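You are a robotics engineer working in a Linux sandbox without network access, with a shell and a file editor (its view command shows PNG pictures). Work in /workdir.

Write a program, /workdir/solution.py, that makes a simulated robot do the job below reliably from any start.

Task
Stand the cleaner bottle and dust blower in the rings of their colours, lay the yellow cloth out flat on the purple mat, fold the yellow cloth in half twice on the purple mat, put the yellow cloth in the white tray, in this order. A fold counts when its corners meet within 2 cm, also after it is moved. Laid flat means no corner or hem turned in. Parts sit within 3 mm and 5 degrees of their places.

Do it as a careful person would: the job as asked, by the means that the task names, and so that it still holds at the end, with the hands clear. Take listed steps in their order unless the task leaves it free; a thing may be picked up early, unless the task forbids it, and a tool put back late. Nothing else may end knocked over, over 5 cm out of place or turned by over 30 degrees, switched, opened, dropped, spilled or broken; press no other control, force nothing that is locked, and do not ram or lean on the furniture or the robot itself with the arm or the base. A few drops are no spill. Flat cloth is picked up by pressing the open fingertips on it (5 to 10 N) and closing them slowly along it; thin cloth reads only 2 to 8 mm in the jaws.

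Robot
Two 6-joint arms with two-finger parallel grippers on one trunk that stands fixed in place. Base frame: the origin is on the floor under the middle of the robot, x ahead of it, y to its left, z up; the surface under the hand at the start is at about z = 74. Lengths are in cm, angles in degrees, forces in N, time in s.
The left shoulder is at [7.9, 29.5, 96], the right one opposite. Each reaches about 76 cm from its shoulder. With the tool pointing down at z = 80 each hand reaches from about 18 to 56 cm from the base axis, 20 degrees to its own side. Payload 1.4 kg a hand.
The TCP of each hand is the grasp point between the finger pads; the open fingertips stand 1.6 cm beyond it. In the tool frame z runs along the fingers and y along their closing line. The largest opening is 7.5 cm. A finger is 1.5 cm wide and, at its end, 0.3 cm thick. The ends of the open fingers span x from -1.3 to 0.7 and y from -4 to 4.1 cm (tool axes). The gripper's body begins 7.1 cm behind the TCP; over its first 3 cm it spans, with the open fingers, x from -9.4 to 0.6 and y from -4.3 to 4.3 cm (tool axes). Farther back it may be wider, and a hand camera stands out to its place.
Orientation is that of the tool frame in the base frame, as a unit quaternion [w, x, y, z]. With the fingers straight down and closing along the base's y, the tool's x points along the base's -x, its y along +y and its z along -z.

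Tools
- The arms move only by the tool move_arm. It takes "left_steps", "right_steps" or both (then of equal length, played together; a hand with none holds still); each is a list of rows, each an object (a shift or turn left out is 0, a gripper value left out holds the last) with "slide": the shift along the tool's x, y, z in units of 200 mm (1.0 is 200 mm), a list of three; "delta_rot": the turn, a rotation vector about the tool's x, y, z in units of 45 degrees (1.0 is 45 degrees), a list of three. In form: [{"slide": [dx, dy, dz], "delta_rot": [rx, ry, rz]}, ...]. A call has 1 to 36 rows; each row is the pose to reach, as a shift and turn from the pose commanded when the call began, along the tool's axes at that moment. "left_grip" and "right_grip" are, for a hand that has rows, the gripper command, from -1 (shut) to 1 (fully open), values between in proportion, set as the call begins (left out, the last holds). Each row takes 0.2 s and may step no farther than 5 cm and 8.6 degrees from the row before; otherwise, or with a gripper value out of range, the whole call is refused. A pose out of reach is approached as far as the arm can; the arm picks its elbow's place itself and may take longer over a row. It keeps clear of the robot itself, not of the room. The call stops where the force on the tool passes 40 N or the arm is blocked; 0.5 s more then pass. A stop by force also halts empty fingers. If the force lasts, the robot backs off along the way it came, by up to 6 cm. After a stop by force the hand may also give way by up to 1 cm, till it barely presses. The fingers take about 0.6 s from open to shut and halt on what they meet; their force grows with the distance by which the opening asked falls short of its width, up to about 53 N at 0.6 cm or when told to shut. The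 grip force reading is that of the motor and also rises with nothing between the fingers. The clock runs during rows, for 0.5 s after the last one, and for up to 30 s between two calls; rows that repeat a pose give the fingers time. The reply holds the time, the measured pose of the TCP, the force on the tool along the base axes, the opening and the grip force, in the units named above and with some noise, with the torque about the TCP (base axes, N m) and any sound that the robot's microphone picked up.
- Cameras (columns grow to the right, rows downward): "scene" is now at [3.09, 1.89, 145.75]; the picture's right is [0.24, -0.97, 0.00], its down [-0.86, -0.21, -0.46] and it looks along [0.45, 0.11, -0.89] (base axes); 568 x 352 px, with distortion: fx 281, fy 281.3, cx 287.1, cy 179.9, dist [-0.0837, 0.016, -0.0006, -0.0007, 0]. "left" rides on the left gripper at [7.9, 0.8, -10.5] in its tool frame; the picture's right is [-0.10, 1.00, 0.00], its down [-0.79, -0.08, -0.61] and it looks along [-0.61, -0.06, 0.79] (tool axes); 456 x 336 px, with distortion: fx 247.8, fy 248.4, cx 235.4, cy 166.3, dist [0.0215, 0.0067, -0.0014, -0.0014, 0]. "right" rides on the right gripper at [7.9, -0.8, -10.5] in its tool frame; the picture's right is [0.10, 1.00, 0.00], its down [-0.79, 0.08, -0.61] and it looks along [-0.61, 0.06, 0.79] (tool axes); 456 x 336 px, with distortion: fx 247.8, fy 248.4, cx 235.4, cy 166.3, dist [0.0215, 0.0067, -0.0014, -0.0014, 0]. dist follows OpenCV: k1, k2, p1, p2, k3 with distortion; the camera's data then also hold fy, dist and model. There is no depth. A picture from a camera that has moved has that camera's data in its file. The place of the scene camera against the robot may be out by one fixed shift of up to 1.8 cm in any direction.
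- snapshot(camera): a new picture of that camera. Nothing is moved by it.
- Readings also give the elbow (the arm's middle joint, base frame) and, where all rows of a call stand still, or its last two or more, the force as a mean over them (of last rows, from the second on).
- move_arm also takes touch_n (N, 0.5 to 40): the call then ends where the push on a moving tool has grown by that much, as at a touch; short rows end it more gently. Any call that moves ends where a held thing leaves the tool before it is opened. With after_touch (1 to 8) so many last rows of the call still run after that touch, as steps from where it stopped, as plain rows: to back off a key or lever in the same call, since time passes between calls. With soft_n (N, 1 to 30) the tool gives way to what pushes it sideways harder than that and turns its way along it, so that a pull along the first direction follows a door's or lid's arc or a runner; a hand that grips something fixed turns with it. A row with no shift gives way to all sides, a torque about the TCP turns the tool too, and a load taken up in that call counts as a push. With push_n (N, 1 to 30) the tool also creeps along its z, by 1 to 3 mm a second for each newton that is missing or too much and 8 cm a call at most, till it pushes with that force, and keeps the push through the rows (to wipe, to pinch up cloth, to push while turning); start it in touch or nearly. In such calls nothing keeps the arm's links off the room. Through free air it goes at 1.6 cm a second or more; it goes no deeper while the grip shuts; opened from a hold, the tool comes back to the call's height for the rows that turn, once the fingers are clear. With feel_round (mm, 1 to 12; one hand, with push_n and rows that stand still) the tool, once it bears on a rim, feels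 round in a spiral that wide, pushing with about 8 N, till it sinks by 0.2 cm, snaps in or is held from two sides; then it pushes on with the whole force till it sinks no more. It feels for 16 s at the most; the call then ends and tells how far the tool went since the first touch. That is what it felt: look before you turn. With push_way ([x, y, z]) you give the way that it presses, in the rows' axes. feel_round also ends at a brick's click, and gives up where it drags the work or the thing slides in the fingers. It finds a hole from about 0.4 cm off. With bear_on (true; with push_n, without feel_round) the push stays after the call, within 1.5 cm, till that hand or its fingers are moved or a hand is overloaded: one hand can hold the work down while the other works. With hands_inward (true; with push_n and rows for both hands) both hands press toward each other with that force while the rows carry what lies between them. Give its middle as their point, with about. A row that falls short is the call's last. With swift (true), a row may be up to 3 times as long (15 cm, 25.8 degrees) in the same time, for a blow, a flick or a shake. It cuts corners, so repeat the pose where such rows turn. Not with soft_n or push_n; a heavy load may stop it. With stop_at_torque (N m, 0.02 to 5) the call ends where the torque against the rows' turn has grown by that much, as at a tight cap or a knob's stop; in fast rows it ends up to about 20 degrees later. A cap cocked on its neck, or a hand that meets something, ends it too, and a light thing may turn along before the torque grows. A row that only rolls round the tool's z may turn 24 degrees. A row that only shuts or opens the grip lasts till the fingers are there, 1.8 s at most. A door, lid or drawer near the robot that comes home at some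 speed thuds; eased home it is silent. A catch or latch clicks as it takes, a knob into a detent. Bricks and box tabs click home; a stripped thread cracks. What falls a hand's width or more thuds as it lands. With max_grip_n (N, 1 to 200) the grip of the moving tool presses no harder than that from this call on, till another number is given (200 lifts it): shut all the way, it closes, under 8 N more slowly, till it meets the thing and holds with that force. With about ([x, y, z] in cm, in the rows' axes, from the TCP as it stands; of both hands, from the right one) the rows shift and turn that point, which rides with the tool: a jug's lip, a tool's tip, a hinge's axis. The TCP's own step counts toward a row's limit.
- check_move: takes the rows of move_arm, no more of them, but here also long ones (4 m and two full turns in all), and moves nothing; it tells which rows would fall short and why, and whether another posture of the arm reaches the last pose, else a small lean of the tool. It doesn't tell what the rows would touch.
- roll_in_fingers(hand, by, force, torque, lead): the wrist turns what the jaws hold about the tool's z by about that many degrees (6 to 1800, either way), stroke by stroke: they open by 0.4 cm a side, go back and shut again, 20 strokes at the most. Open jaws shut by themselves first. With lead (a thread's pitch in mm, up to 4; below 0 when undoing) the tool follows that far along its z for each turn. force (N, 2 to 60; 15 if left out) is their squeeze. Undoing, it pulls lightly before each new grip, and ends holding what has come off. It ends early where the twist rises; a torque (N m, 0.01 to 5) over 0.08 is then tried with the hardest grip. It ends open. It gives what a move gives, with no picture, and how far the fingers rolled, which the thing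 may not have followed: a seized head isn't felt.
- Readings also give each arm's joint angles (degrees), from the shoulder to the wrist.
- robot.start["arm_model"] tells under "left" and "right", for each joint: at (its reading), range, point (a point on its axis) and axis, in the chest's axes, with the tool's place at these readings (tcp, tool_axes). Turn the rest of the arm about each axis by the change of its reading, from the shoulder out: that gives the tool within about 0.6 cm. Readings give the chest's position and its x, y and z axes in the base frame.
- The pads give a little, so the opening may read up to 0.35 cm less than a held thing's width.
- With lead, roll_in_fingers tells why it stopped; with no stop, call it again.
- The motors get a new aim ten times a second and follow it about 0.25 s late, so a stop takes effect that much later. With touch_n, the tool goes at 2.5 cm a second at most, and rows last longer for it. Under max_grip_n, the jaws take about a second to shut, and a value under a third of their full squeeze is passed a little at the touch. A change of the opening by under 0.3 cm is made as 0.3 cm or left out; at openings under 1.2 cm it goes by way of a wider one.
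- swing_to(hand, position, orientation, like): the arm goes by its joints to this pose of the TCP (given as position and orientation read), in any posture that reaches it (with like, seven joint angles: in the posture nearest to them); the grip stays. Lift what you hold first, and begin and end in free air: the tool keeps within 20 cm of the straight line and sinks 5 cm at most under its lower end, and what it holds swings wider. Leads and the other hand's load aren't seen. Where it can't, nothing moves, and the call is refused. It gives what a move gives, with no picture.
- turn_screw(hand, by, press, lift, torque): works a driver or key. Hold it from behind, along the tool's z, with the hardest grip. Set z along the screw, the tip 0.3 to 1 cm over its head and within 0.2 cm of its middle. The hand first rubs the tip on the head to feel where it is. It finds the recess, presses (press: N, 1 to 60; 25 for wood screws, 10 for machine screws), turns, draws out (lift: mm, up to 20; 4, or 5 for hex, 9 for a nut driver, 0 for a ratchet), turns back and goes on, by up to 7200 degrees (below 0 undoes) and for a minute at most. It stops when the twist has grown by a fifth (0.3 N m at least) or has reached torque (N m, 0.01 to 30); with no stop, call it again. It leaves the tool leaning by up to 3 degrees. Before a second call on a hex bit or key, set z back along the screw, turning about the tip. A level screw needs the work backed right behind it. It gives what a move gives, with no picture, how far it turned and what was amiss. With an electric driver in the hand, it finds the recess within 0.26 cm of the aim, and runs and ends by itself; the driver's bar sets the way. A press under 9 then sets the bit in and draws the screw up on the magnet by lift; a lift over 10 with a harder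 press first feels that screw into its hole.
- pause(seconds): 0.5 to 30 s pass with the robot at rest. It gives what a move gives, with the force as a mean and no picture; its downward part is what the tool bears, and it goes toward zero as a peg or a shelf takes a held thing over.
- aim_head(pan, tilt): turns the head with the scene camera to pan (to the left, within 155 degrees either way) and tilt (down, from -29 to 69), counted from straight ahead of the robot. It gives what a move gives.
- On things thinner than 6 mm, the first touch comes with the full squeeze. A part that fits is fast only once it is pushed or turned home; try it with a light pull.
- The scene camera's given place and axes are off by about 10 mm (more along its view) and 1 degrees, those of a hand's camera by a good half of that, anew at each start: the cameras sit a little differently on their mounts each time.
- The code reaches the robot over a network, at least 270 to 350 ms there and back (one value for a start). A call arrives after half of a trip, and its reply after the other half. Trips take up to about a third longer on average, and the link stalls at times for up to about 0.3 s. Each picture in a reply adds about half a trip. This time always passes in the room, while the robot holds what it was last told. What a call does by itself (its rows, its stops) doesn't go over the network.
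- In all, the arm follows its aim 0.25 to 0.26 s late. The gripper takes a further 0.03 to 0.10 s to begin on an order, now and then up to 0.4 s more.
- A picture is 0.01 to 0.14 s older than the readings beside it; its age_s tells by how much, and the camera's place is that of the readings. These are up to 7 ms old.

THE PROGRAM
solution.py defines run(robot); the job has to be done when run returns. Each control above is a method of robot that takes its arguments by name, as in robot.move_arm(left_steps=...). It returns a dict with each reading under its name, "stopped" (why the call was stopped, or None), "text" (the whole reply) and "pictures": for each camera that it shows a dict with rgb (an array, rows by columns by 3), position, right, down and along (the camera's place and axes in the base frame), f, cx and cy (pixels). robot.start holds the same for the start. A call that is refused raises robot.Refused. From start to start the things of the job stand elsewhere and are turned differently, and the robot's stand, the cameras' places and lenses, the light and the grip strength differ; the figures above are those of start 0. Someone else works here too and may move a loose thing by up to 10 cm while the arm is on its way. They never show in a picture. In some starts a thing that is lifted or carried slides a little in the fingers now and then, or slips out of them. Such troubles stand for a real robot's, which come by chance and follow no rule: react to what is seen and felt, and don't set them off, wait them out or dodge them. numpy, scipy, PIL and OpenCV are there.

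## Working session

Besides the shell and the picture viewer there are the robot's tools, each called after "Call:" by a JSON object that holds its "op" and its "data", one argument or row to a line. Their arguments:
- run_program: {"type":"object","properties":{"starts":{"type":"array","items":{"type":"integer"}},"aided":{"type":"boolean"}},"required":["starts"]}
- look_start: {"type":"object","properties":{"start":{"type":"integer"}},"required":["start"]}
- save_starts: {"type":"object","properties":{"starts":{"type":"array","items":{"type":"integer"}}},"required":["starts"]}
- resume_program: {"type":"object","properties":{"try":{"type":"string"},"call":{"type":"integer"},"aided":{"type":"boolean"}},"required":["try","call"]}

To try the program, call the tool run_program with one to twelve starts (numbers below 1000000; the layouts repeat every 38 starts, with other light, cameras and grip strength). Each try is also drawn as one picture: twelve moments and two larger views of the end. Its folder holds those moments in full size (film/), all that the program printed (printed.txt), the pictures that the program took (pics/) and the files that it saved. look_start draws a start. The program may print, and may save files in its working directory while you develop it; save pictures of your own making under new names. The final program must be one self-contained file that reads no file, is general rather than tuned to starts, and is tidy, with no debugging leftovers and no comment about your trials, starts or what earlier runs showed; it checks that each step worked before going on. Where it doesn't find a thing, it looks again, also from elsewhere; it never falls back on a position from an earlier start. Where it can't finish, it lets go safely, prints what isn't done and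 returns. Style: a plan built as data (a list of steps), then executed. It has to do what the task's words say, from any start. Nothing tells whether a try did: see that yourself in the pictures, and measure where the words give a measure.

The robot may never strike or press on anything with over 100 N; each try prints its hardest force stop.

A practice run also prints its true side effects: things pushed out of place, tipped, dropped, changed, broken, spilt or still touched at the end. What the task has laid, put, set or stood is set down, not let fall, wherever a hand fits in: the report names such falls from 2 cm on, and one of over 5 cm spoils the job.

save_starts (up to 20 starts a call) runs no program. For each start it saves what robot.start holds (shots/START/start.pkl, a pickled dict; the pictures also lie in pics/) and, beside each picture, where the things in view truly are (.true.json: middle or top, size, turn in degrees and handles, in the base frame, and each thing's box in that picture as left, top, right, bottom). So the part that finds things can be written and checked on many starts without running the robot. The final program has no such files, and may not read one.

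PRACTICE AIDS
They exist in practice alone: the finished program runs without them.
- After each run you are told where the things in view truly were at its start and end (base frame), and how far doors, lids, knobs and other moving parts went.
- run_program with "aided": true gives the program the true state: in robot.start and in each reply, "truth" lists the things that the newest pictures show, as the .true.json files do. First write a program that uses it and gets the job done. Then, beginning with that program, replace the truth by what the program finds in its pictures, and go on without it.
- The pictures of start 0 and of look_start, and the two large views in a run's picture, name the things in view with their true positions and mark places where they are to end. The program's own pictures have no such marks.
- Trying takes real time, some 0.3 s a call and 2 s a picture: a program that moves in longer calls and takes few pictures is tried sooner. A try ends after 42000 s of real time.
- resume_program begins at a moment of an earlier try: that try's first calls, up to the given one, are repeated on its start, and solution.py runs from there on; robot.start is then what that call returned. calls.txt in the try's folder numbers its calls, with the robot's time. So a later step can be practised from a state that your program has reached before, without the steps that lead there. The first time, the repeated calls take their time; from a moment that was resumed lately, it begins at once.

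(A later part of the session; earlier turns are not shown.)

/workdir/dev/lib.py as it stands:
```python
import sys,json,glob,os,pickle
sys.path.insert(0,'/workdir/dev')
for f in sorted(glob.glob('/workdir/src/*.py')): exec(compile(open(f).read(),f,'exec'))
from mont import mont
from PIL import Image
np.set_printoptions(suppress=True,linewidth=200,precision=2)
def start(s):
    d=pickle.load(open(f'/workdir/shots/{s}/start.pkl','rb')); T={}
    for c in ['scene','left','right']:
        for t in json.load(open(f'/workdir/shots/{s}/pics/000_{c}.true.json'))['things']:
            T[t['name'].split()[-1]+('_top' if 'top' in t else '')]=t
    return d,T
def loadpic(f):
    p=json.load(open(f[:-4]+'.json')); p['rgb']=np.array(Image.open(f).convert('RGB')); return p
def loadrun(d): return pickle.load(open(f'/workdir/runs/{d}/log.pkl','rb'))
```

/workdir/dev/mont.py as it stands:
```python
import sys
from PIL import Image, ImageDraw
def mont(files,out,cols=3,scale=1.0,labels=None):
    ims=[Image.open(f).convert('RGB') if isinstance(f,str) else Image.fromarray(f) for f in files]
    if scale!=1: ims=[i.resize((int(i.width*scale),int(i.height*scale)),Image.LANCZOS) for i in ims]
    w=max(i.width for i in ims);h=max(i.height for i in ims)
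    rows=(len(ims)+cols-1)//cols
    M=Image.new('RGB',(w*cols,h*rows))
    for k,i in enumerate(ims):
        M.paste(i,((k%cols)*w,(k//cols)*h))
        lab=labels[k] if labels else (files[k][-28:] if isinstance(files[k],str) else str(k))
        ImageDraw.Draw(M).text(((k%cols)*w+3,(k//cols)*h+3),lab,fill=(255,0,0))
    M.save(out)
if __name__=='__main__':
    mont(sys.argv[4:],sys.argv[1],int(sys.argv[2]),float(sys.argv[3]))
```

```bash
cd /workdir && cat dev/tv.py; cat dev/v.py; cat dev/x.py; cat dev/rp.py
```

```text
# usage: tv.py [xscale] [ccols] run[:n,n] ... [tags]: rectified top views (scene) and hand pictures
exec(open('/workdir/dev/rp.py').read())
scale=1;cols=6;MARK=False;W=24;runs=[];filt=[];K=6.5
for a in sys.argv[1:]:
    if a[0]=='x' and a[1] in '.0123': scale=float(a[1:])
    elif a[0]=='c' and a[1:].isdigit(): cols=int(a[1:])
    elif a=='mark': MARK=True
    elif a[0]=='w' and a[1:].isdigit(): W=int(a[1:])
    elif '_start' in a: runs.append(a)
    else: filt.append(a)
ims=[];labs=[]
for spec in runs:
    run,_,ns=spec.partition(':'); p=f'/workdir/runs/{run}/state.txt'
    w,D=worker_of(run,open(p).read() if os.path.exists(p) else run+'/stood'); L=D['log']
    for tag,n in D['extra']:
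        c=L[n-1][1]['camera']
        if ns:
            if str(n) not in ns.split(','): continue
        elif filt and not any((f==tag+':'+c or f==tag or (f.endswith('*') and tag.startswith(f[:-1])) or f==':'+c) for f in filt): continue
        v=view_at(w,D,n); N=int(48*K*scale)
        if c=='scene':
            R=turn([0,0,w.survey.mat_yaw])[:2,:2]; u=np.linspace(W,-W,N); g=np.stack(np.meshgrid(u,u,indexing='ij'),-1)@R.T+R@[46.5,0]+[0,0]
            yl=np.argwhere(v.colour('yellow'))[:,::-1]; P=v.on_plane(yl,w.table)[:,:2]; P=P[(np.abs(w.survey.to_mat(P))<[35,50]).all(1)]
            if len(P)>100: g=g-R@[46.5,0]+np.round((np.percentile(P,1,0)+np.percentile(P,99,0))/2)
            im=cv2.remap(v.rgb,v.project(at(g,w.table+.2)).astype(np.float32),None,cv2.INTER_CUBIC)
            T=L[n-1][2].get('truth',[]); cl=next((t for t in T if 'cloth' in t['name']),None); tm=next((t for l in [D['start']]+[x[2] for x in L] for t in l.get('truth',[]) if 'mat' in t['name'] and 'top' in t),None)
            if MARK and cl:
                for C in np.array(cl['own_corners']):
                    p=at(C[:2]-tm['top'][:2]+w.survey.mat_middle,C[2]-74+w.table); xy=v.on_plane(v.project(p[None]),w.table+.2)[0,:2]; r,cc=(W-(xy-g.mean((0,1)))@R)/(2*W)*N
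                    cv2.circle(im,(int(cc),int(r)),4,(255,0,0) if C[2]>74.25 else (0,0,255),1)
        else: im=cv2.resize(np.ascontiguousarray(v.rgb[::-1,::-1][:,60:396]),(N,N),interpolation=cv2.INTER_AREA)
        im=np.clip(im*(215/max(np.percentile(im[...,0],95),60)),0,255).astype(np.uint8)
        ims.append(im); labs.append(f'{run.replace("_start"," s")} {n} {tag}')
mont(ims,'/workdir/view/a.png',cols,1,labs)
# usage: v.py [xscale] [ccols] run:call ...
import sys,pickle,numpy as np
sys.path.insert(0,'/workdir/dev')
from mont import mont
scale=1;cols=3;ims=[];labs=[];C={}
for a in sys.argv[1:]:
    if a[0]=='x': scale=float(a[1:])
    elif a[0]=='c': cols=int(a[1:])
    else:
        run,ns=a.split(':'); run=run if '_' in run else run+'_start0'
        L=C.setdefault(run,pickle.load(open(f'/workdir/runs/{run}/log.pkl','rb'))['log'])
        for n in ns.split(','):
            l=L[int(n)-1]; c=l[1]['camera']; im=l[2]['pictures'][c]['rgb']
            ims.append(np.ascontiguousarray(np.array(__import__('cv2').resize(im[70:250,170:414],(456,336),interpolation=2)) if c=='scene' else im[::-1,::-1])); labs.append(f'{run} {n}')
mont(ims,'/workdir/view/a.png',cols,scale,labs)
import traceback
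def true_cloth():
    c = next((t for t in LOG[-1][2].get('truth', []) if 'cloth' in t['name']), None)
    return (own(c['own_corners']), c) if c else (None, None)
def gaps_text(kind, way=None):
    C, c = true_cloth()
    if C is None: return ''
    C = C @ turn([0, 0, bearing(way) if way is not None else WORK[0].survey.mat_yaw + (FIRST_WAY if kind == 1 else SECOND_WAY - 90)])
    D = length(C[:, None] - C[None])
    if kind == 1:
        pairs = min((((0, 1), (2, 3)), ((0, 3), (1, 2))), key=lambda p: max(D[q] for q in p))
        out = []
        for a, b in sorted(pairs, key=lambda q: -C[q[0], 1]):
            if C[a, 2] < C[b, 2]: a, b = b, a
            out.append('%.2f (%.1f %.1f %.1f)' % (D[a, b], *(C[a] - C[b])))
        return 'max %.2f  L %s R %s' % (max(D[q] for q in pairs), *out)
    m = C.mean(0) * [1, 1, 0]
    return 'max %.2f ' % D.max() + ' '.join('(%.1f %.1f %.1f)' % tuple(p - m) for p in C[np.argsort(-C[:, 2])])
def quad_text(s, q):
    t = 'ang %s tipsides %s ' % (q.angles.round(), length(q.tips - np.roll(q.tips, -1, 0)).round(1)) + 'sides %s ragged %.1f blunt %s dents %s mid %s yaw %.0f' % (q.sides.round(1), q.ragged, q.blunt.round(1), np.round(q.dents, 1), s.on_bench(q.middle).round(1), bearing(q.ahead) - s.survey.mat_yaw)
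    return t
_sb = Setback.__init__
def _setback(self, *a):
    f = sys._getframe(1); names = []
    while f and len(names) < 4: names.append(f.f_code.co_name); f = f.f_back
    dbg('  !! SETBACK', *a, '<'.join(names)); Exception.__init__(self, *a)
Setback.__init__ = _setback
def _init(s, r, robot):
    if not WORK: WORK.append(s)
after(Worker, '__init__', _init)
def _stood(s, r, thing):
    dbg('== stood', thing.name, 't=%.0f' % now())
    if thing is BLOWER: WORK.append(1); save_state(s.worker, 'stood')
after(Stander, 'stand', _stood)
def announce(cls, *names):
    for n in names: before(cls, n, lambda s, *a, n=n, **k: dbg('-- %s' % n, short([x for x in a if isinstance(x, (float, int, str))]), 't=%.0f' % now()))
announce(Spreader, 'trail', 'fetch', 'lay', 'lay_triangle', 'open_out')
announce(Draper, 'put_down')
announce(Folder, 'fold_once', 'fold_twice', 'draw_into_tray')
after(Draper, 'pinch', lambda s, r, points, axes, *a, **k: dbg('   pinched', ' '.join('%s %s yaw %.0f lean %.0f gap %.2f' % (h, s.on_bench(p).round(1), wrap(bearing(axes[h][:2, 1]) - 90), math.degrees(math.acos(min(1, -axes[h][2, 2]))), s.arms[h].gap) for h, p in points.items())))
def _flat(s, r, sheet):
    q = Quad(sheet, s.survey.mat_yaw); dbg('   flat?', r, 'share %.2f' % sheet.share, quad_text(s, q))
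    if r: dbg('== FLAT t=%.0f' % now(), cloth_text(true_cloth()[1]) if true_cloth()[1] else ''); save_state(s.worker, 'flat')
after(Spreader, 'is_flat', _flat)
after(Spreader, 'hems_of', lambda s, r, sheet: dbg('   hems', ' '.join('%.1f:%s-%s' % (f, s.on_bench(sheet.points[a]).round(), s.on_bench(sheet.points[b]).round()) for f, a, b in r[:3])))
_lying = Folder.lying
def lying(s, way, depth, width, leeway, what):
    caller = sys._getframe(1).f_code.co_name
    TAG[0] = what.replace(' ', '_'); sb = s.survey_bench
    def spy():
        sheet = sb(); dbg('   lying', what, quad_text(s, Quad(sheet, s.survey.mat_yaw + way)))
        if caller in ('fold_once', 'match_hems') and what == 'folded': dbg('== FOLD1' if leeway < 3 else '== rough1', gaps_text(1))
        if (caller, what) == ('fold_twice', 'folded twice'): dbg('== FOLD2' if leeway < 3 else '== rough2', gaps_text(2))
        return sheet
    s.survey_bench = spy
    try: return _lying(s, way, depth, width, leeway, what)
    finally: del s.survey_bench
Folder.lying = lying
after(Folder, 'in_compartment', lambda s, r: dbg('== TRAY', r, gaps_text(2), 't=%.0f' % now()))
PEEKS = [True]
def ends_text(s, hand, along):
    C = true_cloth()[0]
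    if C is None: return ''
    D = length(C[:, :2] - s.fingertips(hand)[:2]); side = (C[:, :2] - s.fingertips(hand)[:2]) @ along
    return '%s gap %.2f +%s -%s' % (hand, s.arms[hand].gap, D[side > 0].round(1), D[side < 0].round(1))
def _fold(s, ahead, end, way, tilt):
    if PEEKS: peek('pinched'); dbg('   held', *[ends_text(s, h, ahead) for h in HANDS])
before(Folder, 'fold', _fold)
def resumed(robot, state):
    w = load_state(robot, state); WORK.append(1); open('state.txt', 'w').write(state)
    for a in w.arms.values(): a.told = a.read; a.adrift = True
    w.rig.move({h: a.goal for h, a in w.arms.items()})
    return w
def run_number(): return int(os.getcwd().split('/')[-1].split('_')[0])
whole = run
def guarded(f):
    def run(robot):
        try: f(robot)
        except (Trouble, Setback) as e: dbg('TROUBLE', e); peek('trouble')
        except Exception: dbg('CRASH', traceback.format_exc())
        finally: dbg('== END t=%.0f' % now()); dump(robot, TAGS)
    return run


after(Folder, 'hem_misses', lambda s, r, *a: dbg('   misses L %.2f R %.2f' % (r['left'], r['right'])))
after(Folder, 'pinch_layers', lambda s, r, h, *a: dbg('   layers', h, 'gap', s.arms[h].gap))
after(Folder, 'scoop', lambda s, r, q: dbg('   scooped gap', s.arms['left'].gap, 'tips in %.1f' % ((q.corners[1:3].mean(0) - s.fingertips('left')[:2]) @ q.ahead), 'h %.1f' % s.height('left')))
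before(Draper, 'slide', lambda s, shifts, *a, **k: dbg('   slide', *['%s %s by %s' % (h, s.on_bench(s.fingertips(h)).round(), v.round(1)) for h, v in shifts.items()]))
for _n in ('stretch', 'smooth', 'lift_hem'):
    after(Spreader, _n, lambda s, r, q, place, n=_n: dbg('-- %s' % n, place, 'done' if r else 'NOT REACHED', 't=%.0f' % now()))
# replay helpers: views from a run's log with the calibration of a saved state
exec(open('/workdir/dev/lib.py').read())
class Fake:
    def __init__(s,st): s.start=st
def worker_of(run,state):
    D=loadrun(run); S=pickle.load(open('/workdir/runs/'+state+'.pkl','rb')); st=dict(D['start']); st.update(S['start'])
    w=Worker(Fake(st)); sv=w.survey; sv.state,sv.prior,sv.mounts,w.tray=S['state'],S['prior'],S['mounts'],S['tray']
    for t in RINGS:
        if t.name in S['poses']: w.poses[t]=S['poses'][t.name]
    for h,a in w.arms.items(): a.offsets=sv.state[sv.PARTS[h]][:6]
    return w,D
def view_at(w,D,n):
    L=D['log']; r=next((l[2] for l in L[:n][::-1] if 'left_position' in l[2]),None)
    if r:
        for a in w.arms.values(): a.take(r); a.told=a.read
    c=L[n-1][1]['camera']; return w.survey.view(c,L[n-1][2]['pictures'][c])
```

```bash
cd /workdir && cat > dev/sl.py <<'EOF'
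# usage: sl.py run from to : call list with truth of bottle/blower
import sys,pickle,numpy as np
from scipy.spatial.transform import Rotation
run=sys.argv[1]; a,b=int(sys.argv[2]),int(sys.argv[3]); key=sys.argv[4] if len(sys.argv)>4 else None
D=pickle.load(open(f'/workdir/runs/{run}/log.pkl','rb')); tags={n:t for t,n in D['extra']}
np.set_printoptions(suppress=True,precision=1,linewidth=200)
for i,(name,kw,r,_) in enumerate(D['log'],1):
    if not a<=i<=b: continue
    if name=='snapshot':
        T=[t for t in r.get('truth',[]) if any(k in t['name'] for k in ([key] if key else ['bottle','blower'])) ]
        print(i,'SNAP',kw['camera'],tags.get(i),'|',' | '.join('%s %s'%(t['name'][:14],' '.join(str(np.array(t[k]).round(1)) for k in t if k in('middle','top','turn','turn_deg','axes_turn'))) for t in T))
    else:
        s=''
        for h in('left','right'):
            if h+'_steps' in kw:
                w,x,y,z=r[h+'_orientation']; R=Rotation.from_quat([x,y,z,w]).as_matrix()
                s+=' %s n%d %s z%s gap %.2f F%s'%(h[0],kw[h+'_steps'],np.array(r[h+'_position']),R[:,2].round(2),r[h+'_finger_gap'],np.array(r[h+'_ft_force']).round())
        print(i,'t%.0f'%r.get('t',0),s,{k:round(v,2) for k,v in kw.items() if 'steps' not in k},(r.get('stopped') or '')[:60],[v for k,v in r.items() if 'sound' in k or 'heard' in k])
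EOF
python - <<'EOF'
import pickle
D=pickle.load(open('/workdir/runs/108_start21/log.pkl','rb'))
for t in D['start']['truth']: print(t)
print(D['extra'][:60])
EOF
```

```text
{'name': 'blue screen cleaner bottle', 'centre': [41.0, 13.5, 81.2], 'size': [4.1, 4.1, 14.4], 'yaw': -9.0, 'tilt': 0, 'foot_top_z': [74.0, 88.4]}
{'name': 'red dust blower', 'centre': [52.7, 16.5, 80.4], 'size': [4.9, 4.8, 12.8], 'yaw': 133.0, 'tilt': 0, 'foot_top_z': [74.0, 86.8]}
{'name': 'yellow cloth', 'centre': [47.1, -31.4, 75.6], 'corners': [[59.1, -29.0, 74.1], [39.5, -22.9, 75.1], [37.1, -34.9, 74.5], [57.0, -38.7, 75.3]], 'top_z': 79.9, 'own_corners': [[43.0, -27.0, 74.1], [39.8, -37.8, 74.1], [54.7, -30.5, 74.1], [50.8, -23.4, 74.2]], 'lies_open': 0.24}
{'name': 'purple mat', 'top': [59.6, 3.6, 74.0], 'size': [49.2, 69.2], 'yaw': -90.0}
{'name': 'white tray', 'top': [41.8, 41.9, 74.4], 'size': [24.8, 24.4], 'yaw': -90.0}
{'name': 'white tray', 'centre': [45.6, 41.9, 75.8], 'size': [25.6, 33.0, 3.6], 'yaw': -90.0, 'tilt': 0, 'foot_top_z': [74.0, 77.6]}
[('calibrate', 3), ('calibrate', 5), ('calibrate', 7), ('calibrate', 9), ('calibrate', 11), ('calibrate', 13), ('calibrate', 15), ('calibrate', 17), ('calibrate', 19), ('calibrate', 21), ('calibrate', 24), ('calibrate', 26), ('calibrate', 28), ('calibrate', 30), ('calibrate', 32), ('calibrate', 34), ('calibrate', 36), ('calibrate', 38), ('calibrate', 40), ('locate', 42), ('pick', 44), ('pick', 46), ('pick', 48), ('see_ring', 54), ('line_up', 57), ('stand', 62), ('stand', 64), ('locate', 65), ('pick', 67), ('pick', 69), ('locate', 72), ('pick', 74), ('pick', 76), ('locate', 79), ('pick', 81), ('pick', 83), ('locate', 86), ('pick', 88), ('pick', 90), ('locate', 93), ('pick', 95), ('pick', 97), ('locate', 100), ('pick', 102), ('pick', 104), ('locate',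 107), ('pick', 109), ('pick', 111), ('locate', 114), ('pick', 116), ('pick', 118), ('locate', 121), ('pick', 123), ('pick', 125)]
```

```bash
cd /workdir && sed -i "s/k in('middle','top','turn','turn_deg','axes_turn')/k in('centre','tilt')/" dev/sl.py && python dev/sl.py 108_start21 42 72 bottle && python dev/v.py c4 x.8 108_start21:42,48,54,57,62,64,67,69
```

```text
42 SNAP scene locate | blue screen cl [41.  13.5 81.2] 0
43 t75  l n14 [33.7 16.7 93.5] z[ 0.4 -0.2 -0.9] gap 7.51 F[ 1. -1.  2.] {'left_grip': 1.0}  []
44 SNAP left pick | blue screen cl [41.  13.5 81.2] 0
45 t78  l n6 [37.8 14.2 85.8] z[ 0.4 -0.2 -0.9] gap 7.51 F[-0.  1.  1.] {}  []
46 SNAP left pick | blue screen cl [41.  13.5 81.2] 0
47 t80  l n4 [40.8 12.9 82.8] z[ 0.4 -0.2 -0.9] gap 7.51 F[-2.  0.  1.] {}  []
48 SNAP left pick | blue screen cl [41.  13.5 81.2] 0
49 t82  l n2 [41.  12.9 82.9] z[ 0.4 -0.2 -0.9] gap 7.51 F[-2.  0.  1.] {}  []
50 t85  l n1 [40.9 12.9 82.9] z[ 0.4 -0.2 -0.9] gap 3.96 F[-2.  2.  0.] {'max_grip_n': 20, 'left_grip': -1.0}  []
51 t86  l n1 [40.9 12.9 82.9] z[ 0.4 -0.2 -0.9] gap 3.96 F[-2.  2. -0.] {'left_grip': -1.0}  []
52 t88  l n4 [40.8 13.1 87.7] z[ 0.4 -0.2 -0.9] gap 3.96 F[-0.  1. -2.] {}  []
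53 t92  l n15 [55.4 36.4 88.2] z[ 0.4  0.1 -0.9] gap 3.96 F[-5. -0. -2.] {}  []
54 SNAP left see_ring | blue screen cl [55.4 36.1 86.5] 1
55 t96  l n8 [57.3 47.3 89.6] z[ 0.8  0.4 -0.4] gap 3.92 F[ 1. -1. -0.] {}  []
56 t97  l n3 [57.8 47.3 89.2] z[ 0.8  0.4 -0.4] gap 3.92 F[-3.  0. -1.] {}  []
57 SNAP left line_up | blue screen cl [58.8 47.6 86.9] 39
58 t99  l n3 [57.9 47.1 88.6] z[ 0.8  0.4 -0.4] gap 3.92 F[0. 0. 1.] {}  []
59 t103  l n13 [58.6 47.3 84.9] z[ 0.8  0.4 -0.4] gap 3.92 F[0. 0. 2.] {'touch_n': 5}  []
60 t104  l n1 [58.5 47.3 84.7] z[ 0.8  0.4 -0.4] gap 7.51 F[-1.  0.  1.] {'left_grip': 1.0}  []
61 t107  l n9 [45.9 42.3 86.7] z[ 0.8  0.4 -0.4] gap 7.51 F[ 2.  0. -1.] {}  []
62 SNAP left stand | blue screen cl [65.  48.5 78. ] 73
63 t111  l n12 [ 19.   42.1 100. ] z[ 0.  0. -1.] gap 7.51 F[1. 0. 0.] {'left_grip': 1.0}  []
64 SNAP scene stand | blue screen cl [65.  48.5 78. ] 73
65 SNAP scene locate | blue screen cl [65.  48.5 78. ] 73
66 t116  l n15 [53.  42.1 88. ] z[ 0.6  0.4 -0.7] gap 7.51 F[-0. -0.  0.] {'left_grip': 1.0}  []
67 SNAP left pick | blue screen cl [65.  48.5 78. ] 73
68 t119  l n6 [58.8 44.1 82.7] z[ 0.6  0.4 -0.7] gap 7.51 F[-3. -1.  1.] {}  []
69 SNAP left pick | blue screen cl [65.  48.5 78. ] 73
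70 t121  l n3 [52.5 40.1 87.9] z[ 0.6  0.4 -0.7] gap 7.51 F[ 3.  1. -1.] {}  []
71 t125  l n14 [ 19.3  42.1 100. ] z[ 0.  0. -1.] gap 7.51 F[1. 1. 0.] {'left_grip': 1.0}  []
72 SNAP scene locate | blue screen cl [65.  48.5 78. ] 73
```

View /workdir/view/a.png

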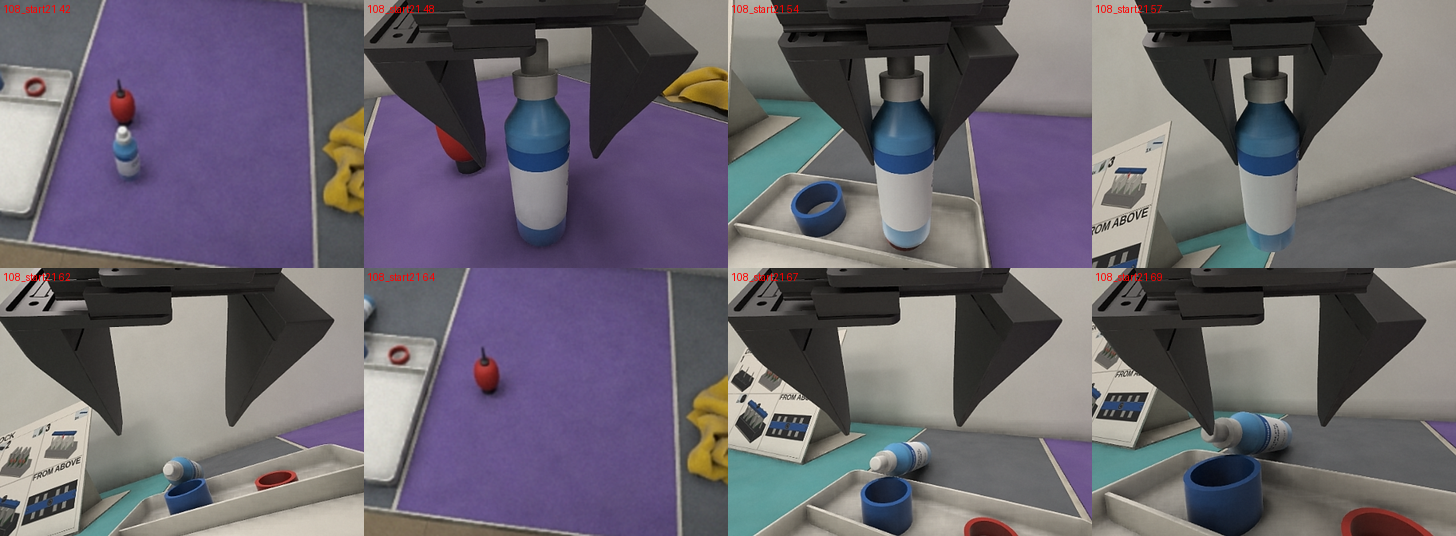

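```bash
cd /workdir && for s in 1 12 34; do echo == $s; python - <<EOF
import pickle
D=pickle.load(open('/workdir/runs/108_start$s/log.pkl','rb'))
print(D['extra'][19:60])
EOF
done; python dev/sl.py 108_start1 62 100 blower | cut -c1-170
```

```text
== 1
[('locate', 42), ('pick', 44), ('pick', 46), ('pick', 48), ('see_ring', 54), ('line_up', 57), ('stand', 62), ('locate', 64), ('pick', 66), ('pick', 68), ('pick', 70), ('see_ring', 76), ('line_up', 79), ('see_ring', 85), ('line_up', 88), ('see_ring', 94), ('line_up', 97), ('see_ring', 103), ('line_up', 106), ('see_ring', 112), ('line_up', 115), ('see_ring', 121), ('line_up', 124), ('see_ring', 130), ('line_up', 133), ('stand', 140), ('stand', 142), ('locate', 143), ('pick', 145), ('locate', 148), ('pick', 150), ('locate', 153), ('pick', 155), ('locate', 158), ('pick', 160), ('locate', 163), ('pick', 165), ('locate', 168), ('pick', 170), ('locate', 173), ('pick', 175)]
== 12
[('locate', 43), ('pick', 45), ('pick', 47), ('pick', 49), ('see_ring', 55), ('line_up', 58), ('stand', 63), ('locate', 65), ('pick', 67), ('pick', 69), ('pick', 71), ('see_ring', 77), ('line_up', 80), ('see_ring', 86), ('line_up', 89), ('see_ring', 95), ('line_up', 98), ('stand', 106), ('stand', 108), ('locate', 110), ('pick', 112), ('locate', 115), ('pick', 117), ('locate', 120), ('pick', 122), ('locate', 125), ('pick', 127), ('locate', 130), ('pick', 132), ('locate', 135), ('pick', 137), ('locate', 140), ('pick', 142), ('locate', 145), ('pick', 147), ('locate', 150), ('pick', 152)]
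== 34
[('locate', 42), ('pick', 44), ('pick', 46), ('pick', 48), ('see_ring', 54), ('line_up', 57), ('stand', 62), ('locate', 64), ('pick', 66), ('pick', 68), ('pick', 70), ('see_ring', 76), ('line_up', 79), ('see_ring', 85), ('line_up', 88), ('see_ring', 94), ('line_up', 97), ('see_ring', 103), ('line_up', 106), ('see_ring', 112), ('line_up', 115), ('see_ring', 121), ('line_up', 124), ('see_ring', 130), ('insert', 131), ('see_ring', 133), ('line_up', 136), ('set_down', 143), ('set_down', 145), ('locate', 150), ('pick', 152), ('locate', 155), ('pick', 157), ('locate', 160), ('pick', 162), ('locate', 165), ('pick', 167), ('locate', 170), ('pick', 172), ('locate', 175), ('pick', 177)]
62 SNAP left stand | red dust blowe [38.6 17.  80.4] 0
63 t111  l n10 [ 18.8  41.9 100. ] z[ 0.  0. -1.] gap 7.46 F[ 0. -1. -0.] {'left_grip': 1.0}  []
64 SNAP scene locate | red dust blowe [38.6 17.  80.4] 0
65 t117  l n14 [30.6 19.8 91.1] z[ 0.4 -0.1 -0.9] gap 7.46 F[2. 1. 1.] {'left_grip': 1.0}  []
66 SNAP left pick | red dust blowe [38.6 17.  80.4] 0
67 t119  l n6 [35.1 18.1 83.3] z[ 0.4 -0.1 -0.9] gap 7.46 F[-2.  0.  0.] {}  []
68 SNAP left pick | red dust blowe [38.6 17.  80.4] 0
69 t122  l n4 [38.7 16.6 80.3] z[ 0.4 -0.1 -0.9] gap 7.46 F[-3.  1.  0.] {}  []
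70 SNAP left pick | red dust blowe [38.6 17.  80.4] 0
71 t124  l n2 [38.4 16.9 80.2] z[ 0.4 -0.1 -0.9] gap 7.46 F[ 2. -0.  0.] {}  []
72 t127  l n1 [38.5 16.9 80.3] z[ 0.4 -0.1 -0.9] gap 3.96 F[-1. -1.  0.] {'max_grip_n': 20, 'left_grip': -1.0}  []
73 t128  l n1 [38.5 16.9 80.3] z[ 0.4 -0.1 -0.9] gap 3.92 F[0. 0. 1.] {'left_grip': -1.0}  []
74 t130  l n4 [38.4 17.  85.3] z[ 0.4 -0.1 -0.9] gap 3.92 F[ 0.  0. -2.] {}  []
75 t133  l n13 [37.8 39.3 85. ] z[ 0.4  0.  -0.9] gap 3.89 F[ 0. -0.  1.] {}  []
76 SNAP left see_ring | red dust blowe [37.6 39.  85.2] 2
77 t136  l n8 [47.5 32.1 84.5] z[ 0.4  0.  -0.9] gap 3.89 F[-1.  0. -1.] {}  []
78 t138  l n3 [47.4 32.1 83.9] z[ 0.4  0.  -0.9] gap 3.89 F[-0.  0. -0.] {}  []
79 SNAP left line_up | red dust blowe [47.1 32.1 84. ] 2
80 t140  l n3 [47.5 32.1 83. ] z[ 0.4  0.  -0.9] gap 3.89 F[0. 0. 0.] {}  []
81 t142  l n8 [47.6 32.1 82.2] z[ 0.4  0.  -0.9] gap 3.89 F[-2.  1.  0.] {'touch_n': 5} stopped in row 5 (left hand): the force on the tool changed  []
82 t143  l n6 [47.7 32.  82.2] z[ 0.4  0.  -0.9] gap 3.89 F[-1.  0.  1.] {'touch_n': 7} stopped in row 2 (left hand): the force on the tool changed  []
83 t145  l n3 [47.6 31.9 84.1] z[ 0.4  0.  -0.9] gap 3.89 F[-0.  1. -2.] {}  []
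84 t148  l n10 [37.7 39.3 85.4] z[ 0.4  0.  -0.9] gap 3.81 F[-1.  1.  1.] {}  []
85 SNAP left see_ring | red dust blowe [37.3 39.  85.2] 1
86 t152  l n9 [47.7 32.6 85. ] z[ 0.4  0.  -0.9] gap 3.81 F[-0.  0. -0.] {}  []
87 t153  l n3 [47.6 32.  84.1] z[ 0.4  0.  -0.9] gap 3.81 F[-2.  1.  1.] {}  []
88 SNAP left line_up | red dust blowe [47.1 32.  84. ] 0
89 t155  l n3 [47.5 32.  83.3] z[ 0.4  0.  -0.9] gap 3.81 F[-1. -0. -0.] {}  []
90 t157  l n8 [47.6 32.  82.5] z[ 0.4  0.  -0.9] gap 3.81 F[-0.  0.  1.] {'touch_n': 5} stopped in row 4 (left hand): the force on the tool changed  []
91 t158  l n6 [47.6 32.  82.5] z[ 0.4  0.  -0.9] gap 3.81 F[-1.  0.  0.] {'touch_n': 7} stopped in row 3 (left hand): the force on the tool changed  []
92 t160  l n3 [47.6 32.  84.5] z[ 0.4  0.  -0.9] gap 3.81 F[ 1.  0. -1.] {}  []
93 t163  l n10 [38.  39.3 85.8] z[ 0.4  0.  -0.9] gap 3.81 F[ 0. -1.  2.] {}  []
94 SNAP left see_ring | red dust blowe [37.6 38.9 85.7] 2
95 t166  l n8 [47.6 32.2 85. ] z[ 0.4  0.  -0.9] gap 3.81 F[-3.  0. -0.] {}  []
96 t168  l n3 [47.4 32.3 84.2] z[ 0.4  0.  -0.9] gap 3.81 F[0. 0. 1.] {}  []
97 SNAP left line_up | red dust blowe [46.9 32.2 84. ] 0
98 t170  l n4 [47.9 32.2 83.2] z[ 0.4  0.  -0.9] gap 3.81 F[-4.  1.  0.] {}  []
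99 t172  l n8 [48.3 32.2 82.5] z[ 0.4  0.  -0.9] gap 3.81 F[ 1. -0. -0.] {'touch_n': 5} stopped in row 4 (left hand): the force on the tool changed  []
100 t173  l n6 [48.5 32.2 82.4] z[ 0.4  0.  -0.9] gap 3.79 F[-2. -0. -2.] {'touch_n': 7} stopped in row 3 (left hand): the force on the tool changed  []
```

```bash
cd /workdir && python dev/sl.py 108_start1 100 146 blower | grep -v "^[0-9]* t.* {}" | cut -c1-150; python dev/sl.py 108_start12 69 112 blower | cut -c1-150; python dev/v.py c4 x.8 108_start1:70,76,79,88,133,140,145 108_start12:77,80,98,106,112
```

```text
100 t173  l n6 [48.5 32.2 82.4] z[ 0.4  0.  -0.9] gap 3.79 F[-2. -0. -2.] {'touch_n': 7} stopped in row 3 (left hand): the force on the tool changed  
103 SNAP left see_ring | red dust blowe [37.3 39.2 85.7] 11
106 SNAP left line_up | red dust blowe [47.1 32.  83.8] 9
108 t187  l n8 [48.  32.3 82.6] z[ 0.5  0.  -0.9] gap 3.79 F[-2.  0.  0.] {'touch_n': 5} stopped in row 5 (left hand): the force on the tool changed  
109 t188  l n7 [47.8 32.2 82.6] z[ 0.5  0.  -0.9] gap 3.78 F[-2.  0.  0.] {'touch_n': 7} stopped in row 3 (left hand): the force on the tool changed  
112 SNAP left see_ring | red dust blowe [37.6 39.1 85.5] 19
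115 SNAP left line_up | red dust blowe [47.1 32.1 84.2] 3
117 t202  l n8 [47.7 32.7 82.9] z[ 0.7  0.  -0.7] gap 3.74 F[-1. -0. -2.] {'touch_n': 5} stopped in row 5 (left hand): the force on the tool changed  
118 t203  l n5 [47.9 32.7 82.9] z[ 0.7  0.  -0.7] gap 3.74 F[ 1.  1. -1.] {'touch_n': 7} stopped in row 2 (left hand): the force on the tool changed  
121 SNAP left see_ring | red dust blowe [37.3 39.2 85.8] 9
124 SNAP left line_up | red dust blowe [47.  32.1 84.2] 9
126 t216  l n8 [47.8 31.9 82.8] z[ 0.7  0.  -0.7] gap 3.74 F[-0.  0. -2.] {'touch_n': 5} stopped in row 5 (left hand): the force on the tool changed  
127 t218  l n5 [48.1 31.8 82.8] z[ 0.7  0.  -0.7] gap 3.72 F[ 3.  1. -1.] {'touch_n': 7} stopped in row 4 (left hand): the force on the tool changed  
130 SNAP left see_ring | red dust blowe [37.5 39.1 85.9] 19
133 SNAP left line_up | red dust blowe [47.3 32.  84.2] 18
135 t232  l n7 [48.6 32.2 82.7] z[ 0.7  0.  -0.7] gap 3.70 F[ 1. -0. -2.] {'touch_n': 5} stopped in row 5 (left hand): the force on the tool changed  
136 t233  l n5 [49.4 32.1 82.4] z[ 0.7  0.  -0.7] gap 3.70 F[-0. -0. -1.] {'touch_n': 7} stopped in row 5 (left hand): the force on the tool changed  
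137 t235  l n5 [49.5 32.2 82. ] z[ 0.8  0.  -0.7] gap 3.70 F[-0. -0.  6.] {'touch_n': 8}  []
138 t237  l n1 [48.2 32.  80.9] z[ 0.7  0.  -0.7] gap 7.50 F[-2.  1.  2.] {'left_grip': 1.0}  []
140 SNAP left stand | red dust blowe [51.9 30.  79.1] 75
141 t244  l n13 [ 18.8  41.4 101. ] z[-0.1  0.  -1. ] gap 7.50 F[-0. -1. -1.] {'left_grip': 1.0}  []
142 SNAP scene stand | red dust blowe [51.9 30.  79.1] 75
143 SNAP scene locate | red dust blowe [51.9 30.  79.1] 75
144 t249  l n11 [41.4 29.6 90.2] z[ 0.3 -0.  -0.9] gap 7.50 F[-2. -0.  0.] {'left_grip': 1.0}  []
145 SNAP left pick | red dust blowe [51.9 30.  79.1] 75
69 SNAP left pick | red dust blowe [31.3 10.8 80.4] 0
70 t120  l n4 [30.9  8.2 81.8] z[ 0.3 -0.4 -0.9] gap 7.50 F[-2.  1.  1.] {}  []
71 SNAP left pick | red dust blowe [31.3 10.8 80.4] 0
72 t122  l n2 [30.6  8.2 81.6] z[ 0.3 -0.4 -0.9] gap 7.50 F[ 1. -1. -1.] {}  []
73 t126  l n1 [30.7  8.2 81.8] z[ 0.3 -0.4 -0.9] gap 3.98 F[ 1. -0.  4.] {'max_grip_n': 20, 'left_grip': -1.0}  []
74 t127  l n1 [30.8  8.1 81.8] z[ 0.3 -0.4 -0.9] gap 3.98 F[ 1. -1.  5.] {'left_grip': -1.0}  []
75 t128  l n4 [30.5  8.4 86.5] z[ 0.3 -0.4 -0.9] gap 3.98 F[ 0. -1. -2.] {}  []
76 t134  l n21 [46.5 46.5 86.5] z[ 0.5  0.1 -0.9] gap 3.98 F[-3. -1. -2.] {}  []
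77 SNAP left see_ring | red dust blowe [46.3 45.1 85.4] 1
78 t137  l n7 [53.5 38.  85.9] z[ 0.5  0.1 -0.9] gap 3.98 F[-4.  0. -1.] {}  []
79 t138  l n3 [52.9 37.9 85. ] z[ 0.5  0.1 -0.9] gap 3.98 F[ 2.  1. -1.] {}  []
80 SNAP left line_up | red dust blowe [51.8 37.2 83.8] 1
81 t140  l n3 [53.1 37.9 84.3] z[ 0.5  0.1 -0.9] gap 3.98 F[-3.  0.  0.] {}  []
82 t142  l n8 [53.3 38.  83.5] z[ 0.5  0.1 -0.9] gap 3.98 F[3. 0. 3.] {'touch_n': 5} stopped in row 4 (left hand): the force on the tool changed  []
83 t143  l n6 [53.4 38.  83.5] z[ 0.5  0.1 -0.9] gap 3.98 F[-5. -0.  0.] {'touch_n': 7} stopped in row 3 (left hand): the force on the tool changed  [
84 t145  l n3 [53.3 38.  85.3] z[ 0.5  0.1 -0.9] gap 3.98 F[-2. -1. -2.] {}  []
85 t147  l n7 [46.5 46.7 86.7] z[ 0.5  0.1 -0.9] gap 3.98 F[ 3.  2. -1.] {}  []
86 SNAP left see_ring | red dust blowe [46.3 45.4 85.5] 4
87 t150  l n8 [53.6 37.6 86. ] z[ 0.5  0.1 -0.8] gap 3.98 F[-4. -1. -0.] {}  []
88 t151  l n3 [53.3 37.9 85. ] z[ 0.5  0.1 -0.8] gap 3.98 F[1. 0. 0.] {}  []
89 SNAP left line_up | red dust blowe [52.4 37.1 83.7] 2
90 t153  l n3 [53.4 37.8 84.5] z[ 0.5  0.1 -0.8] gap 3.98 F[-0.  0.  1.] {}  []
91 t155  l n8 [53.6 37.9 83.6] z[ 0.5  0.1 -0.8] gap 3.98 F[-4. -2. -0.] {'touch_n': 5} stopped in row 5 (left hand): the force on the tool changed  [
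92 t156  l n6 [53.6 37.9 83.6] z[ 0.5  0.1 -0.8] gap 3.98 F[-4. -1.  0.] {'touch_n': 7} stopped in row 3 (left hand): the force on the tool changed  [
93 t158  l n3 [53.4 37.8 85.3] z[ 0.5  0.1 -0.8] gap 3.98 F[ 1. -1. -2.] {}  []
94 t160  l n7 [46.6 46.7 86.8] z[ 0.5  0.1 -0.8] gap 3.98 F[ 1.  0. -1.] {}  []
95 SNAP left see_ring | red dust blowe [46.6 45.4 85.4] 8
96 t163  l n8 [53.7 37.7 86.2] z[ 0.6  0.1 -0.8] gap 3.98 F[-3. -0. -1.] {}  []
97 t165  l n4 [53.2 37.8 85. ] z[ 0.5  0.1 -0.8] gap 3.98 F[ 2. -0.  1.] {}  []
98 SNAP left line_up | red dust blowe [52.4 37.  83.6] 6
99 t167  l n3 [53.7 37.9 84.1] z[ 0.5  0.1 -0.8] gap 3.98 F[-3. -1.  0.] {}  []
100 t168  l n8 [54.  37.8 83.5] z[ 0.6  0.1 -0.8] gap 3.98 F[-0. -0. -0.] {'touch_n': 5} stopped in row 4 (left hand): the force on the tool changed  
101 t170  l n6 [54.7 37.9 83.4] z[ 0.6  0.1 -0.8] gap 3.98 F[-2. -0. -1.] {'touch_n': 7} stopped in row 4 (left hand): the force on the tool changed  
102 t172  l n6 [55.3 38.  83.2] z[ 0.6  0.1 -0.8] gap 3.98 F[ 2. -0.  1.] {'touch_n': 8} stopped in row 6 (left hand): the force on the tool changed  
103 t174  l n6 [55.6 38.  82.6] z[ 0.6  0.1 -0.8] gap 3.95 F[2. 0. 8.] {'touch_n': 9}  []
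104 t175  l n1 [53.8 37.9 81.2] z[ 0.6  0.1 -0.8] gap 7.45 F[ 0. -0.  1.] {'left_grip': 1.0}  []
105 t178  l n9 [44.6 36.6 91.2] z[ 0.5  0.1 -0.8] gap 7.45 F[ 3.  0. -0.] {}  []
106 SNAP left stand | red dust blowe [57.1 38.  79.7] 57
107 t181  l n10 [ 20.4  42.9 102.2] z[ 0.   0.1 -1. ] gap 7.45 F[ 0.  0. -0.] {'left_grip': 1.0}  []
108 SNAP scene stand | red dust blowe [57.1 38.  79.7] 57
109 t184  l n6 [ 20.4  42.9 102.2] z[ 0.   0.1 -1. ] gap 7.45 F[-0.  0.  0.] {'left_grip': 1.0}  []
110 SNAP scene locate | red dust blowe [57.1 38.  79.7] 57
111 t188  l n13 [47.3 33.1 89.3] z[ 0.5  0.3 -0.8] gap 7.45 F[-3. -0. -0.] {'left_grip': 1.0}  []
112 SNAP left pick | red dust blowe [57.1 38.  79.7] 57
```

View /workdir/view/a.png

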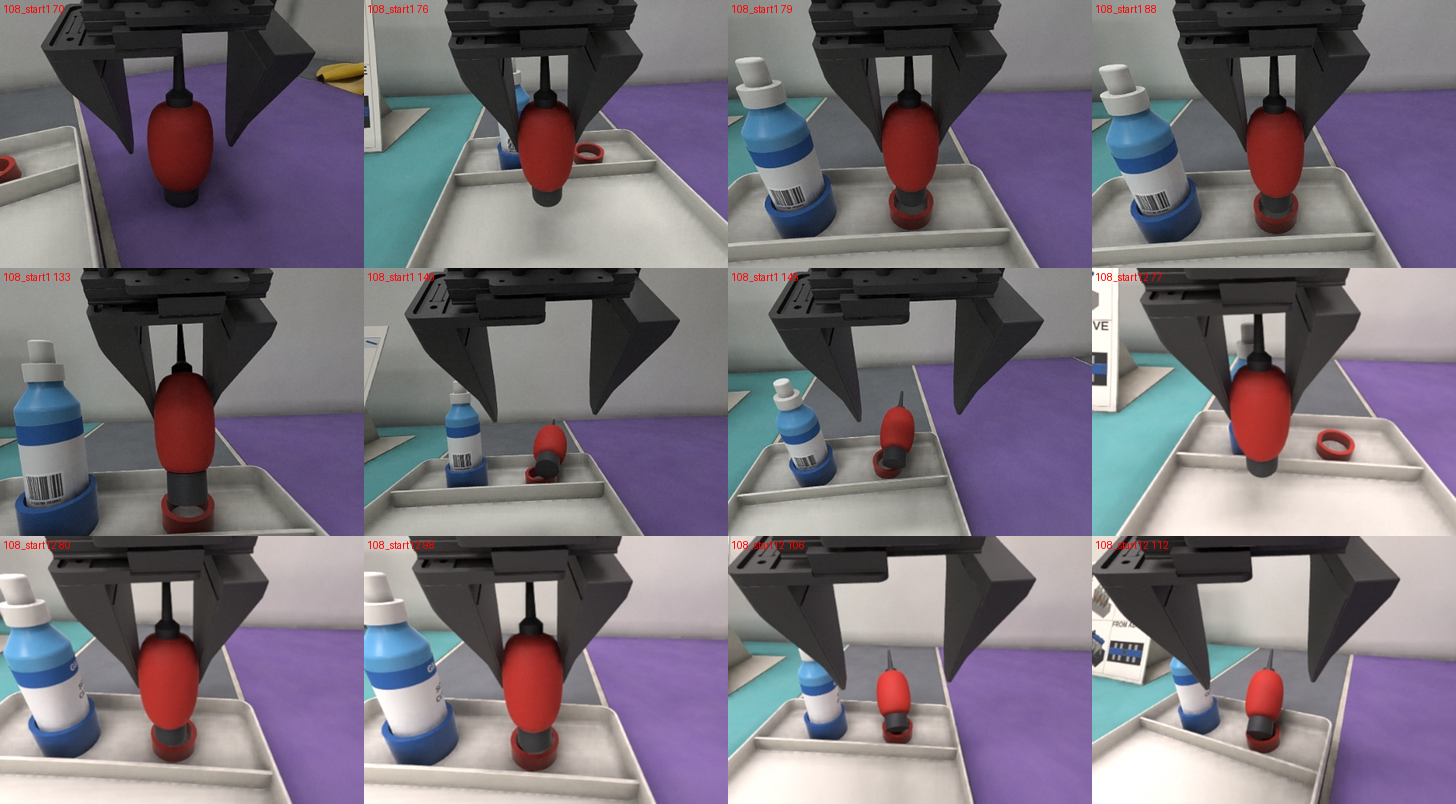

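```bash
cd /workdir && cat dev/lib.py; cat src/30_survey.py; ls runs | sed 's/_start.*//' | uniq -c | awk '$1>2'
```

```text
import sys,json,glob,os,pickle
sys.path.insert(0,'/workdir/dev')
for f in sorted(glob.glob('/workdir/src/*.py')): exec(compile(open(f).read(),f,'exec'))
from mont import mont
from PIL import Image
np.set_printoptions(suppress=True,linewidth=200,precision=2)
def start(s):
    d=pickle.load(open(f'/workdir/shots/{s}/start.pkl','rb')); T={}
    for c in ['scene','left','right']:
        for t in json.load(open(f'/workdir/shots/{s}/pics/000_{c}.true.json'))['things']:
            T[t['name'].split()[-1]+('_top' if 'top' in t else '')]=t
    return d,T
def loadpic(f):
    p=json.load(open(f[:-4]+'.json')); p['rgb']=np.array(Image.open(f).convert('RGB')); return p
def loadrun(d): return pickle.load(open(f'/workdir/runs/{d}/log.pkl','rb'))


# ---------------------------------------------------------------- calibration against the mat

MAT = np.array([69.2, 49.2])                    # depth and width
TIP_SEEN = np.array([0.62, 3.95, 1.32])        # the corner of an open finger that its camera sees as its end


def mat_border(view):
    """Pixels where the purple meets its pale border."""
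    mask = cv2.morphologyEx(view.colour("purple").astype(np.uint8), cv2.MORPH_OPEN, np.ones((3, 3)))
    green = view.smooth[..., 1]
    found = [np.zeros((0, 2))]
    for outline in outlines(mask, 300):
        pixels, normals = outline[::4], outward(outline)[::4]
        edge, rise = steepest(green, pixels, normals, 3)
        inside, outside = sample(green, edge - 3 * normals), sample(green, edge + 1.5 * normals)
        keep = view.shows(edge, 5) & (rise > 0.07 * inside) & (outside > 1.2 * inside)
        keep &= sample(view.saturation, edge + 1.5 * normals) < 0.3
        found.append(edge[keep])
    return np.vstack(found)


def finger_ends(views):
    """The ends of both open fingers, which stay dark while the room behind them changes."""
    light = np.mean([view.value for view in views], 0)
    floor = np.percentile(light[230:], 30)
    mask = cv2.morphologyEx((light < (floor + np.median(light[60:200])) / 2).astype(np.uint8), cv2.MORPH_OPEN, np.ones((3, 3)))
    count, labels, stats, _ = cv2.connectedComponentsWithStats(mask[:235])
    fingers = sorted((k for k in range(1, count) if stats[k, 1] + stats[k, 3] == 235), key=lambda k: -stats[k, 4])[:2]
    ends = []
    for k in sorted(fingers, key=lambda k: stats[k, 0]):
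        v = stats[k, 1]
        u = int(np.flatnonzero(labels[v] == k).mean())
        if not (90 < v < 200 and 100 < u < 370):
            return None
        patch = cv2.resize(light[v - 8:v + 16, u - 12:u + 12], None, fx=4, fy=4, interpolation=cv2.INTER_CUBIC)
        shape = outlines(patch < (np.median(patch[:16]) + np.percentile(patch[-24:], 10)) / 2)
        if not shape:
            return None
        ends.append((shape[0][shape[0][:, 1] <= shape[0][:, 1].min() + 5].mean(0) + 0.5) / 4 - 0.5 + [u - 12, v - 8])
    return np.array(ends) if len(ends) == 2 else None


class Survey:
    """Finds the joints' offsets, the cameras' mounts and the mat's place from pictures of its border."""

    PARTS = {"left": slice(0, 12), "right": slice(12, 24), "scene": slice(24, 33), "mat": slice(33, 37)}
    ARM_SPREAD = [1.0, 1.0, 1.5, 2.0, 2.0, 2.0, 0.6, 0.6, 0.8, 0.7, 0.7, 0.7]
    SPREAD = np.array(ARM_SPREAD * 2 + [0.8, 0.8, 1.2, 1.0, 1.0, 1.0, 1.0, 1.0, 1.0] + [30, 30, 30, 0.3])

    def __init__(self, rig):
        self.rig = rig
        self.state = np.zeros(37)
        self.prior = np.zeros(37)
        self.state[36] = self.prior[36] = 74.0
        self.borders = []
        self.fingers = {}
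        self.mounts = {}

    @property
    def table(self):
        return self.state[36]

    @property
    def mat_middle(self):
        return self.state[33:35]

    @property
    def mat_yaw(self):
        return self.state[35]

    def to_mat(self, xy):
        return (np.asarray(xy)[..., :2] - self.mat_middle) @ turn([0, 0, self.mat_yaw])[:2, :2]

    def from_mat(self, xy):
        return np.asarray(xy, float) @ turn([0, 0, self.mat_yaw])[:2, :2].T + self.mat_middle

    def camera(self, view, state):
        """True place and axes of the camera that took a picture."""
        part = state[self.PARTS[view.name]]
        position, axes = view.given
        if view.name == "scene":
            return position + axes @ part[:3] + part[6:], axes @ turn(part[3:6])
        true = self.rig.arms[view.name].linkage.forward(view.joints + part[:6])
        change = true[1] @ view.tool[1].T
        return true[0] + change @ (position + axes @ part[6:9] - view.tool[0]), change @ axes @ turn(part[9:])

    def view(self, name, picture):
        view = View(picture)
        view.name = name
        if name in HANDS:
            arm = self.rig.arms[name]
            view.joints, view.tool, view.hand_pose, view.gap = arm.joints, arm.read, arm.pose, arm.gap
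            self.mounts.setdefault(name, ((view.given[0] - arm.read[0]) @ arm.read[1], arm.read[1].T @ view.given[1]))
        view.position, view.axes = self.camera(view, self.state)
        return view

    def look(self, name):
        return self.view(name, self.rig.call("snapshot", camera=name)["pictures"][name])

    def add(self, view):
        """Takes a picture into the calibration."""
        pixels = mat_border(view)
        if len(pixels) > 20:
            self.borders.append((view, view.local_rays(pixels)))

    def add_fingers(self, views):
        """Takes the fingertips of one hand into the calibration, from several of its pictures."""
        ends = finger_ends(views)
        if ends is not None:
            self.fingers[views[0].name] = views[0].local_rays(ends)

    def tips_seen(self, hand, state):
        """Both open fingertips in the axes of their camera."""
        part = state[self.PARTS[hand]]
        position, axes = self.mounts[hand]
        return (TIP_SEEN * [[1, -1, 1], [1, 1, 1]] - position - axes @ part[6:9]) @ axes @ turn(part[9:])

    def border_misses(self, view, rays, state):
        """By how many pixels each ray misses each of the mat's four edges, and where it meets the table."""
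        position, axes = self.camera(view, state)
        frame = turn([0, 0, state[35]])
        origin = (position - state[[33, 34, 36]]) @ frame
        rays = rays @ axes.T @ frame
        normals = unit(np.array([[origin[2], 0, side * MAT[0] / 2 - origin[0]] for side in (1, -1)] +
                                [[0, origin[2], side * MAT[1] / 2 - origin[1]] for side in (1, -1)]))
        return rays @ normals.T * view.focal, origin[:2] - rays[:, :2] * origin[2] / np.minimum(rays[:, 2:], -1e-3)

    def find_mat(self, view):
        """First guess of the mat's place: the rectangle that runs through most of the border."""
        points = view.on_plane(mat_border(view), self.table)[:, :2]
        inside = view.on_plane(np.argwhere(view.colour("purple"))[::25, ::-1], self.table)[:, :2]
        if len(points) < 40 or len(inside) < 100:
            return False
        middle = np.median(inside, 0)
        shifts = np.arange(-25, 25, 0.5)
        best = (0,)
        for yaw in bearing(middle) + np.arange(-44, 45):
            frame = turn([0, 0, yaw])[:2, :2]
            local = (points - middle) @ frame
            votes = [np.exp(-((np.abs(local[:, k] - shifts[:, None]) - MAT[k] / 2) / 1.5) ** 2).sum(1) -
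                     len(points) * (np.abs(((inside - middle) @ frame)[:, k] - shifts[:, None]) > MAT[k] / 2 + 3).mean(1)
                     for k in (0, 1)]
            best = max(best, (votes[0].max() + votes[1].max(), yaw, *(middle + frame @ shifts[[v.argmax() for v in votes]])))
        self.state[33:36] = self.prior[33:36] = best[2], best[3], best[1]
        return best[0] > 30

    def solve(self, scales=(16, 8, 4, 2, 1, 0.7, 0.7)):
        """Robust least squares over all pictures so far; gives the typical miss in pixels."""
        for scale in scales:
            normal = np.diag(self.SPREAD ** -2.0)
            slope = normal @ (self.state - self.prior)
            seen = []
            for name, misses, sigma in self.terms(scale):
                columns = np.r_[self.PARTS[name], self.PARTS["mat"]]
                miss = misses(self.state)
                change = np.array([misses(self.state + 1e-3 * np.eye(37)[k]) - miss for k in columns]) * 1e3
                weight = 1 / sigma ** 2 / (1 + (miss / scale) ** 2) ** 2 if sigma > 1 else np.full(len(miss), sigma ** -2)
                normal[np.ix_(columns, columns)] += change * weight @ change.T
                slope[columns] += change @ (weight * miss)
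                seen.append(miss)
            self.state = self.state - np.linalg.solve(normal, slope)
        for hand in HANDS:
            self.rig.arms[hand].offsets = self.state[self.PARTS[hand]][:6]
        return np.median(np.abs(np.concatenate(seen)))

    def terms(self, scale):
        for view, rays in self.borders:
            misses, spots = self.border_misses(view, rays, self.state)
            beyond = np.abs(spots) > MAT / 2 + scale
            edge = (np.abs(misses) + 1e3 * beyond[:, [1, 1, 0, 0]]).argmin(1)
            pick = np.arange(len(rays)), edge
            yield view.name, lambda s, v=view, r=rays, p=pick: self.border_misses(v, r, s)[0][p], 4.0
        for hand, rays in self.fingers.items():
            yield hand, lambda s, h=hand, r=rays: 250 * (unit(self.tips_seen(h, s)) - r).ravel(), 0.8
      4 007
      8 008
      4 009
     10 010
      8 011
      6 018
     12 052
     12 089
     12 108
```

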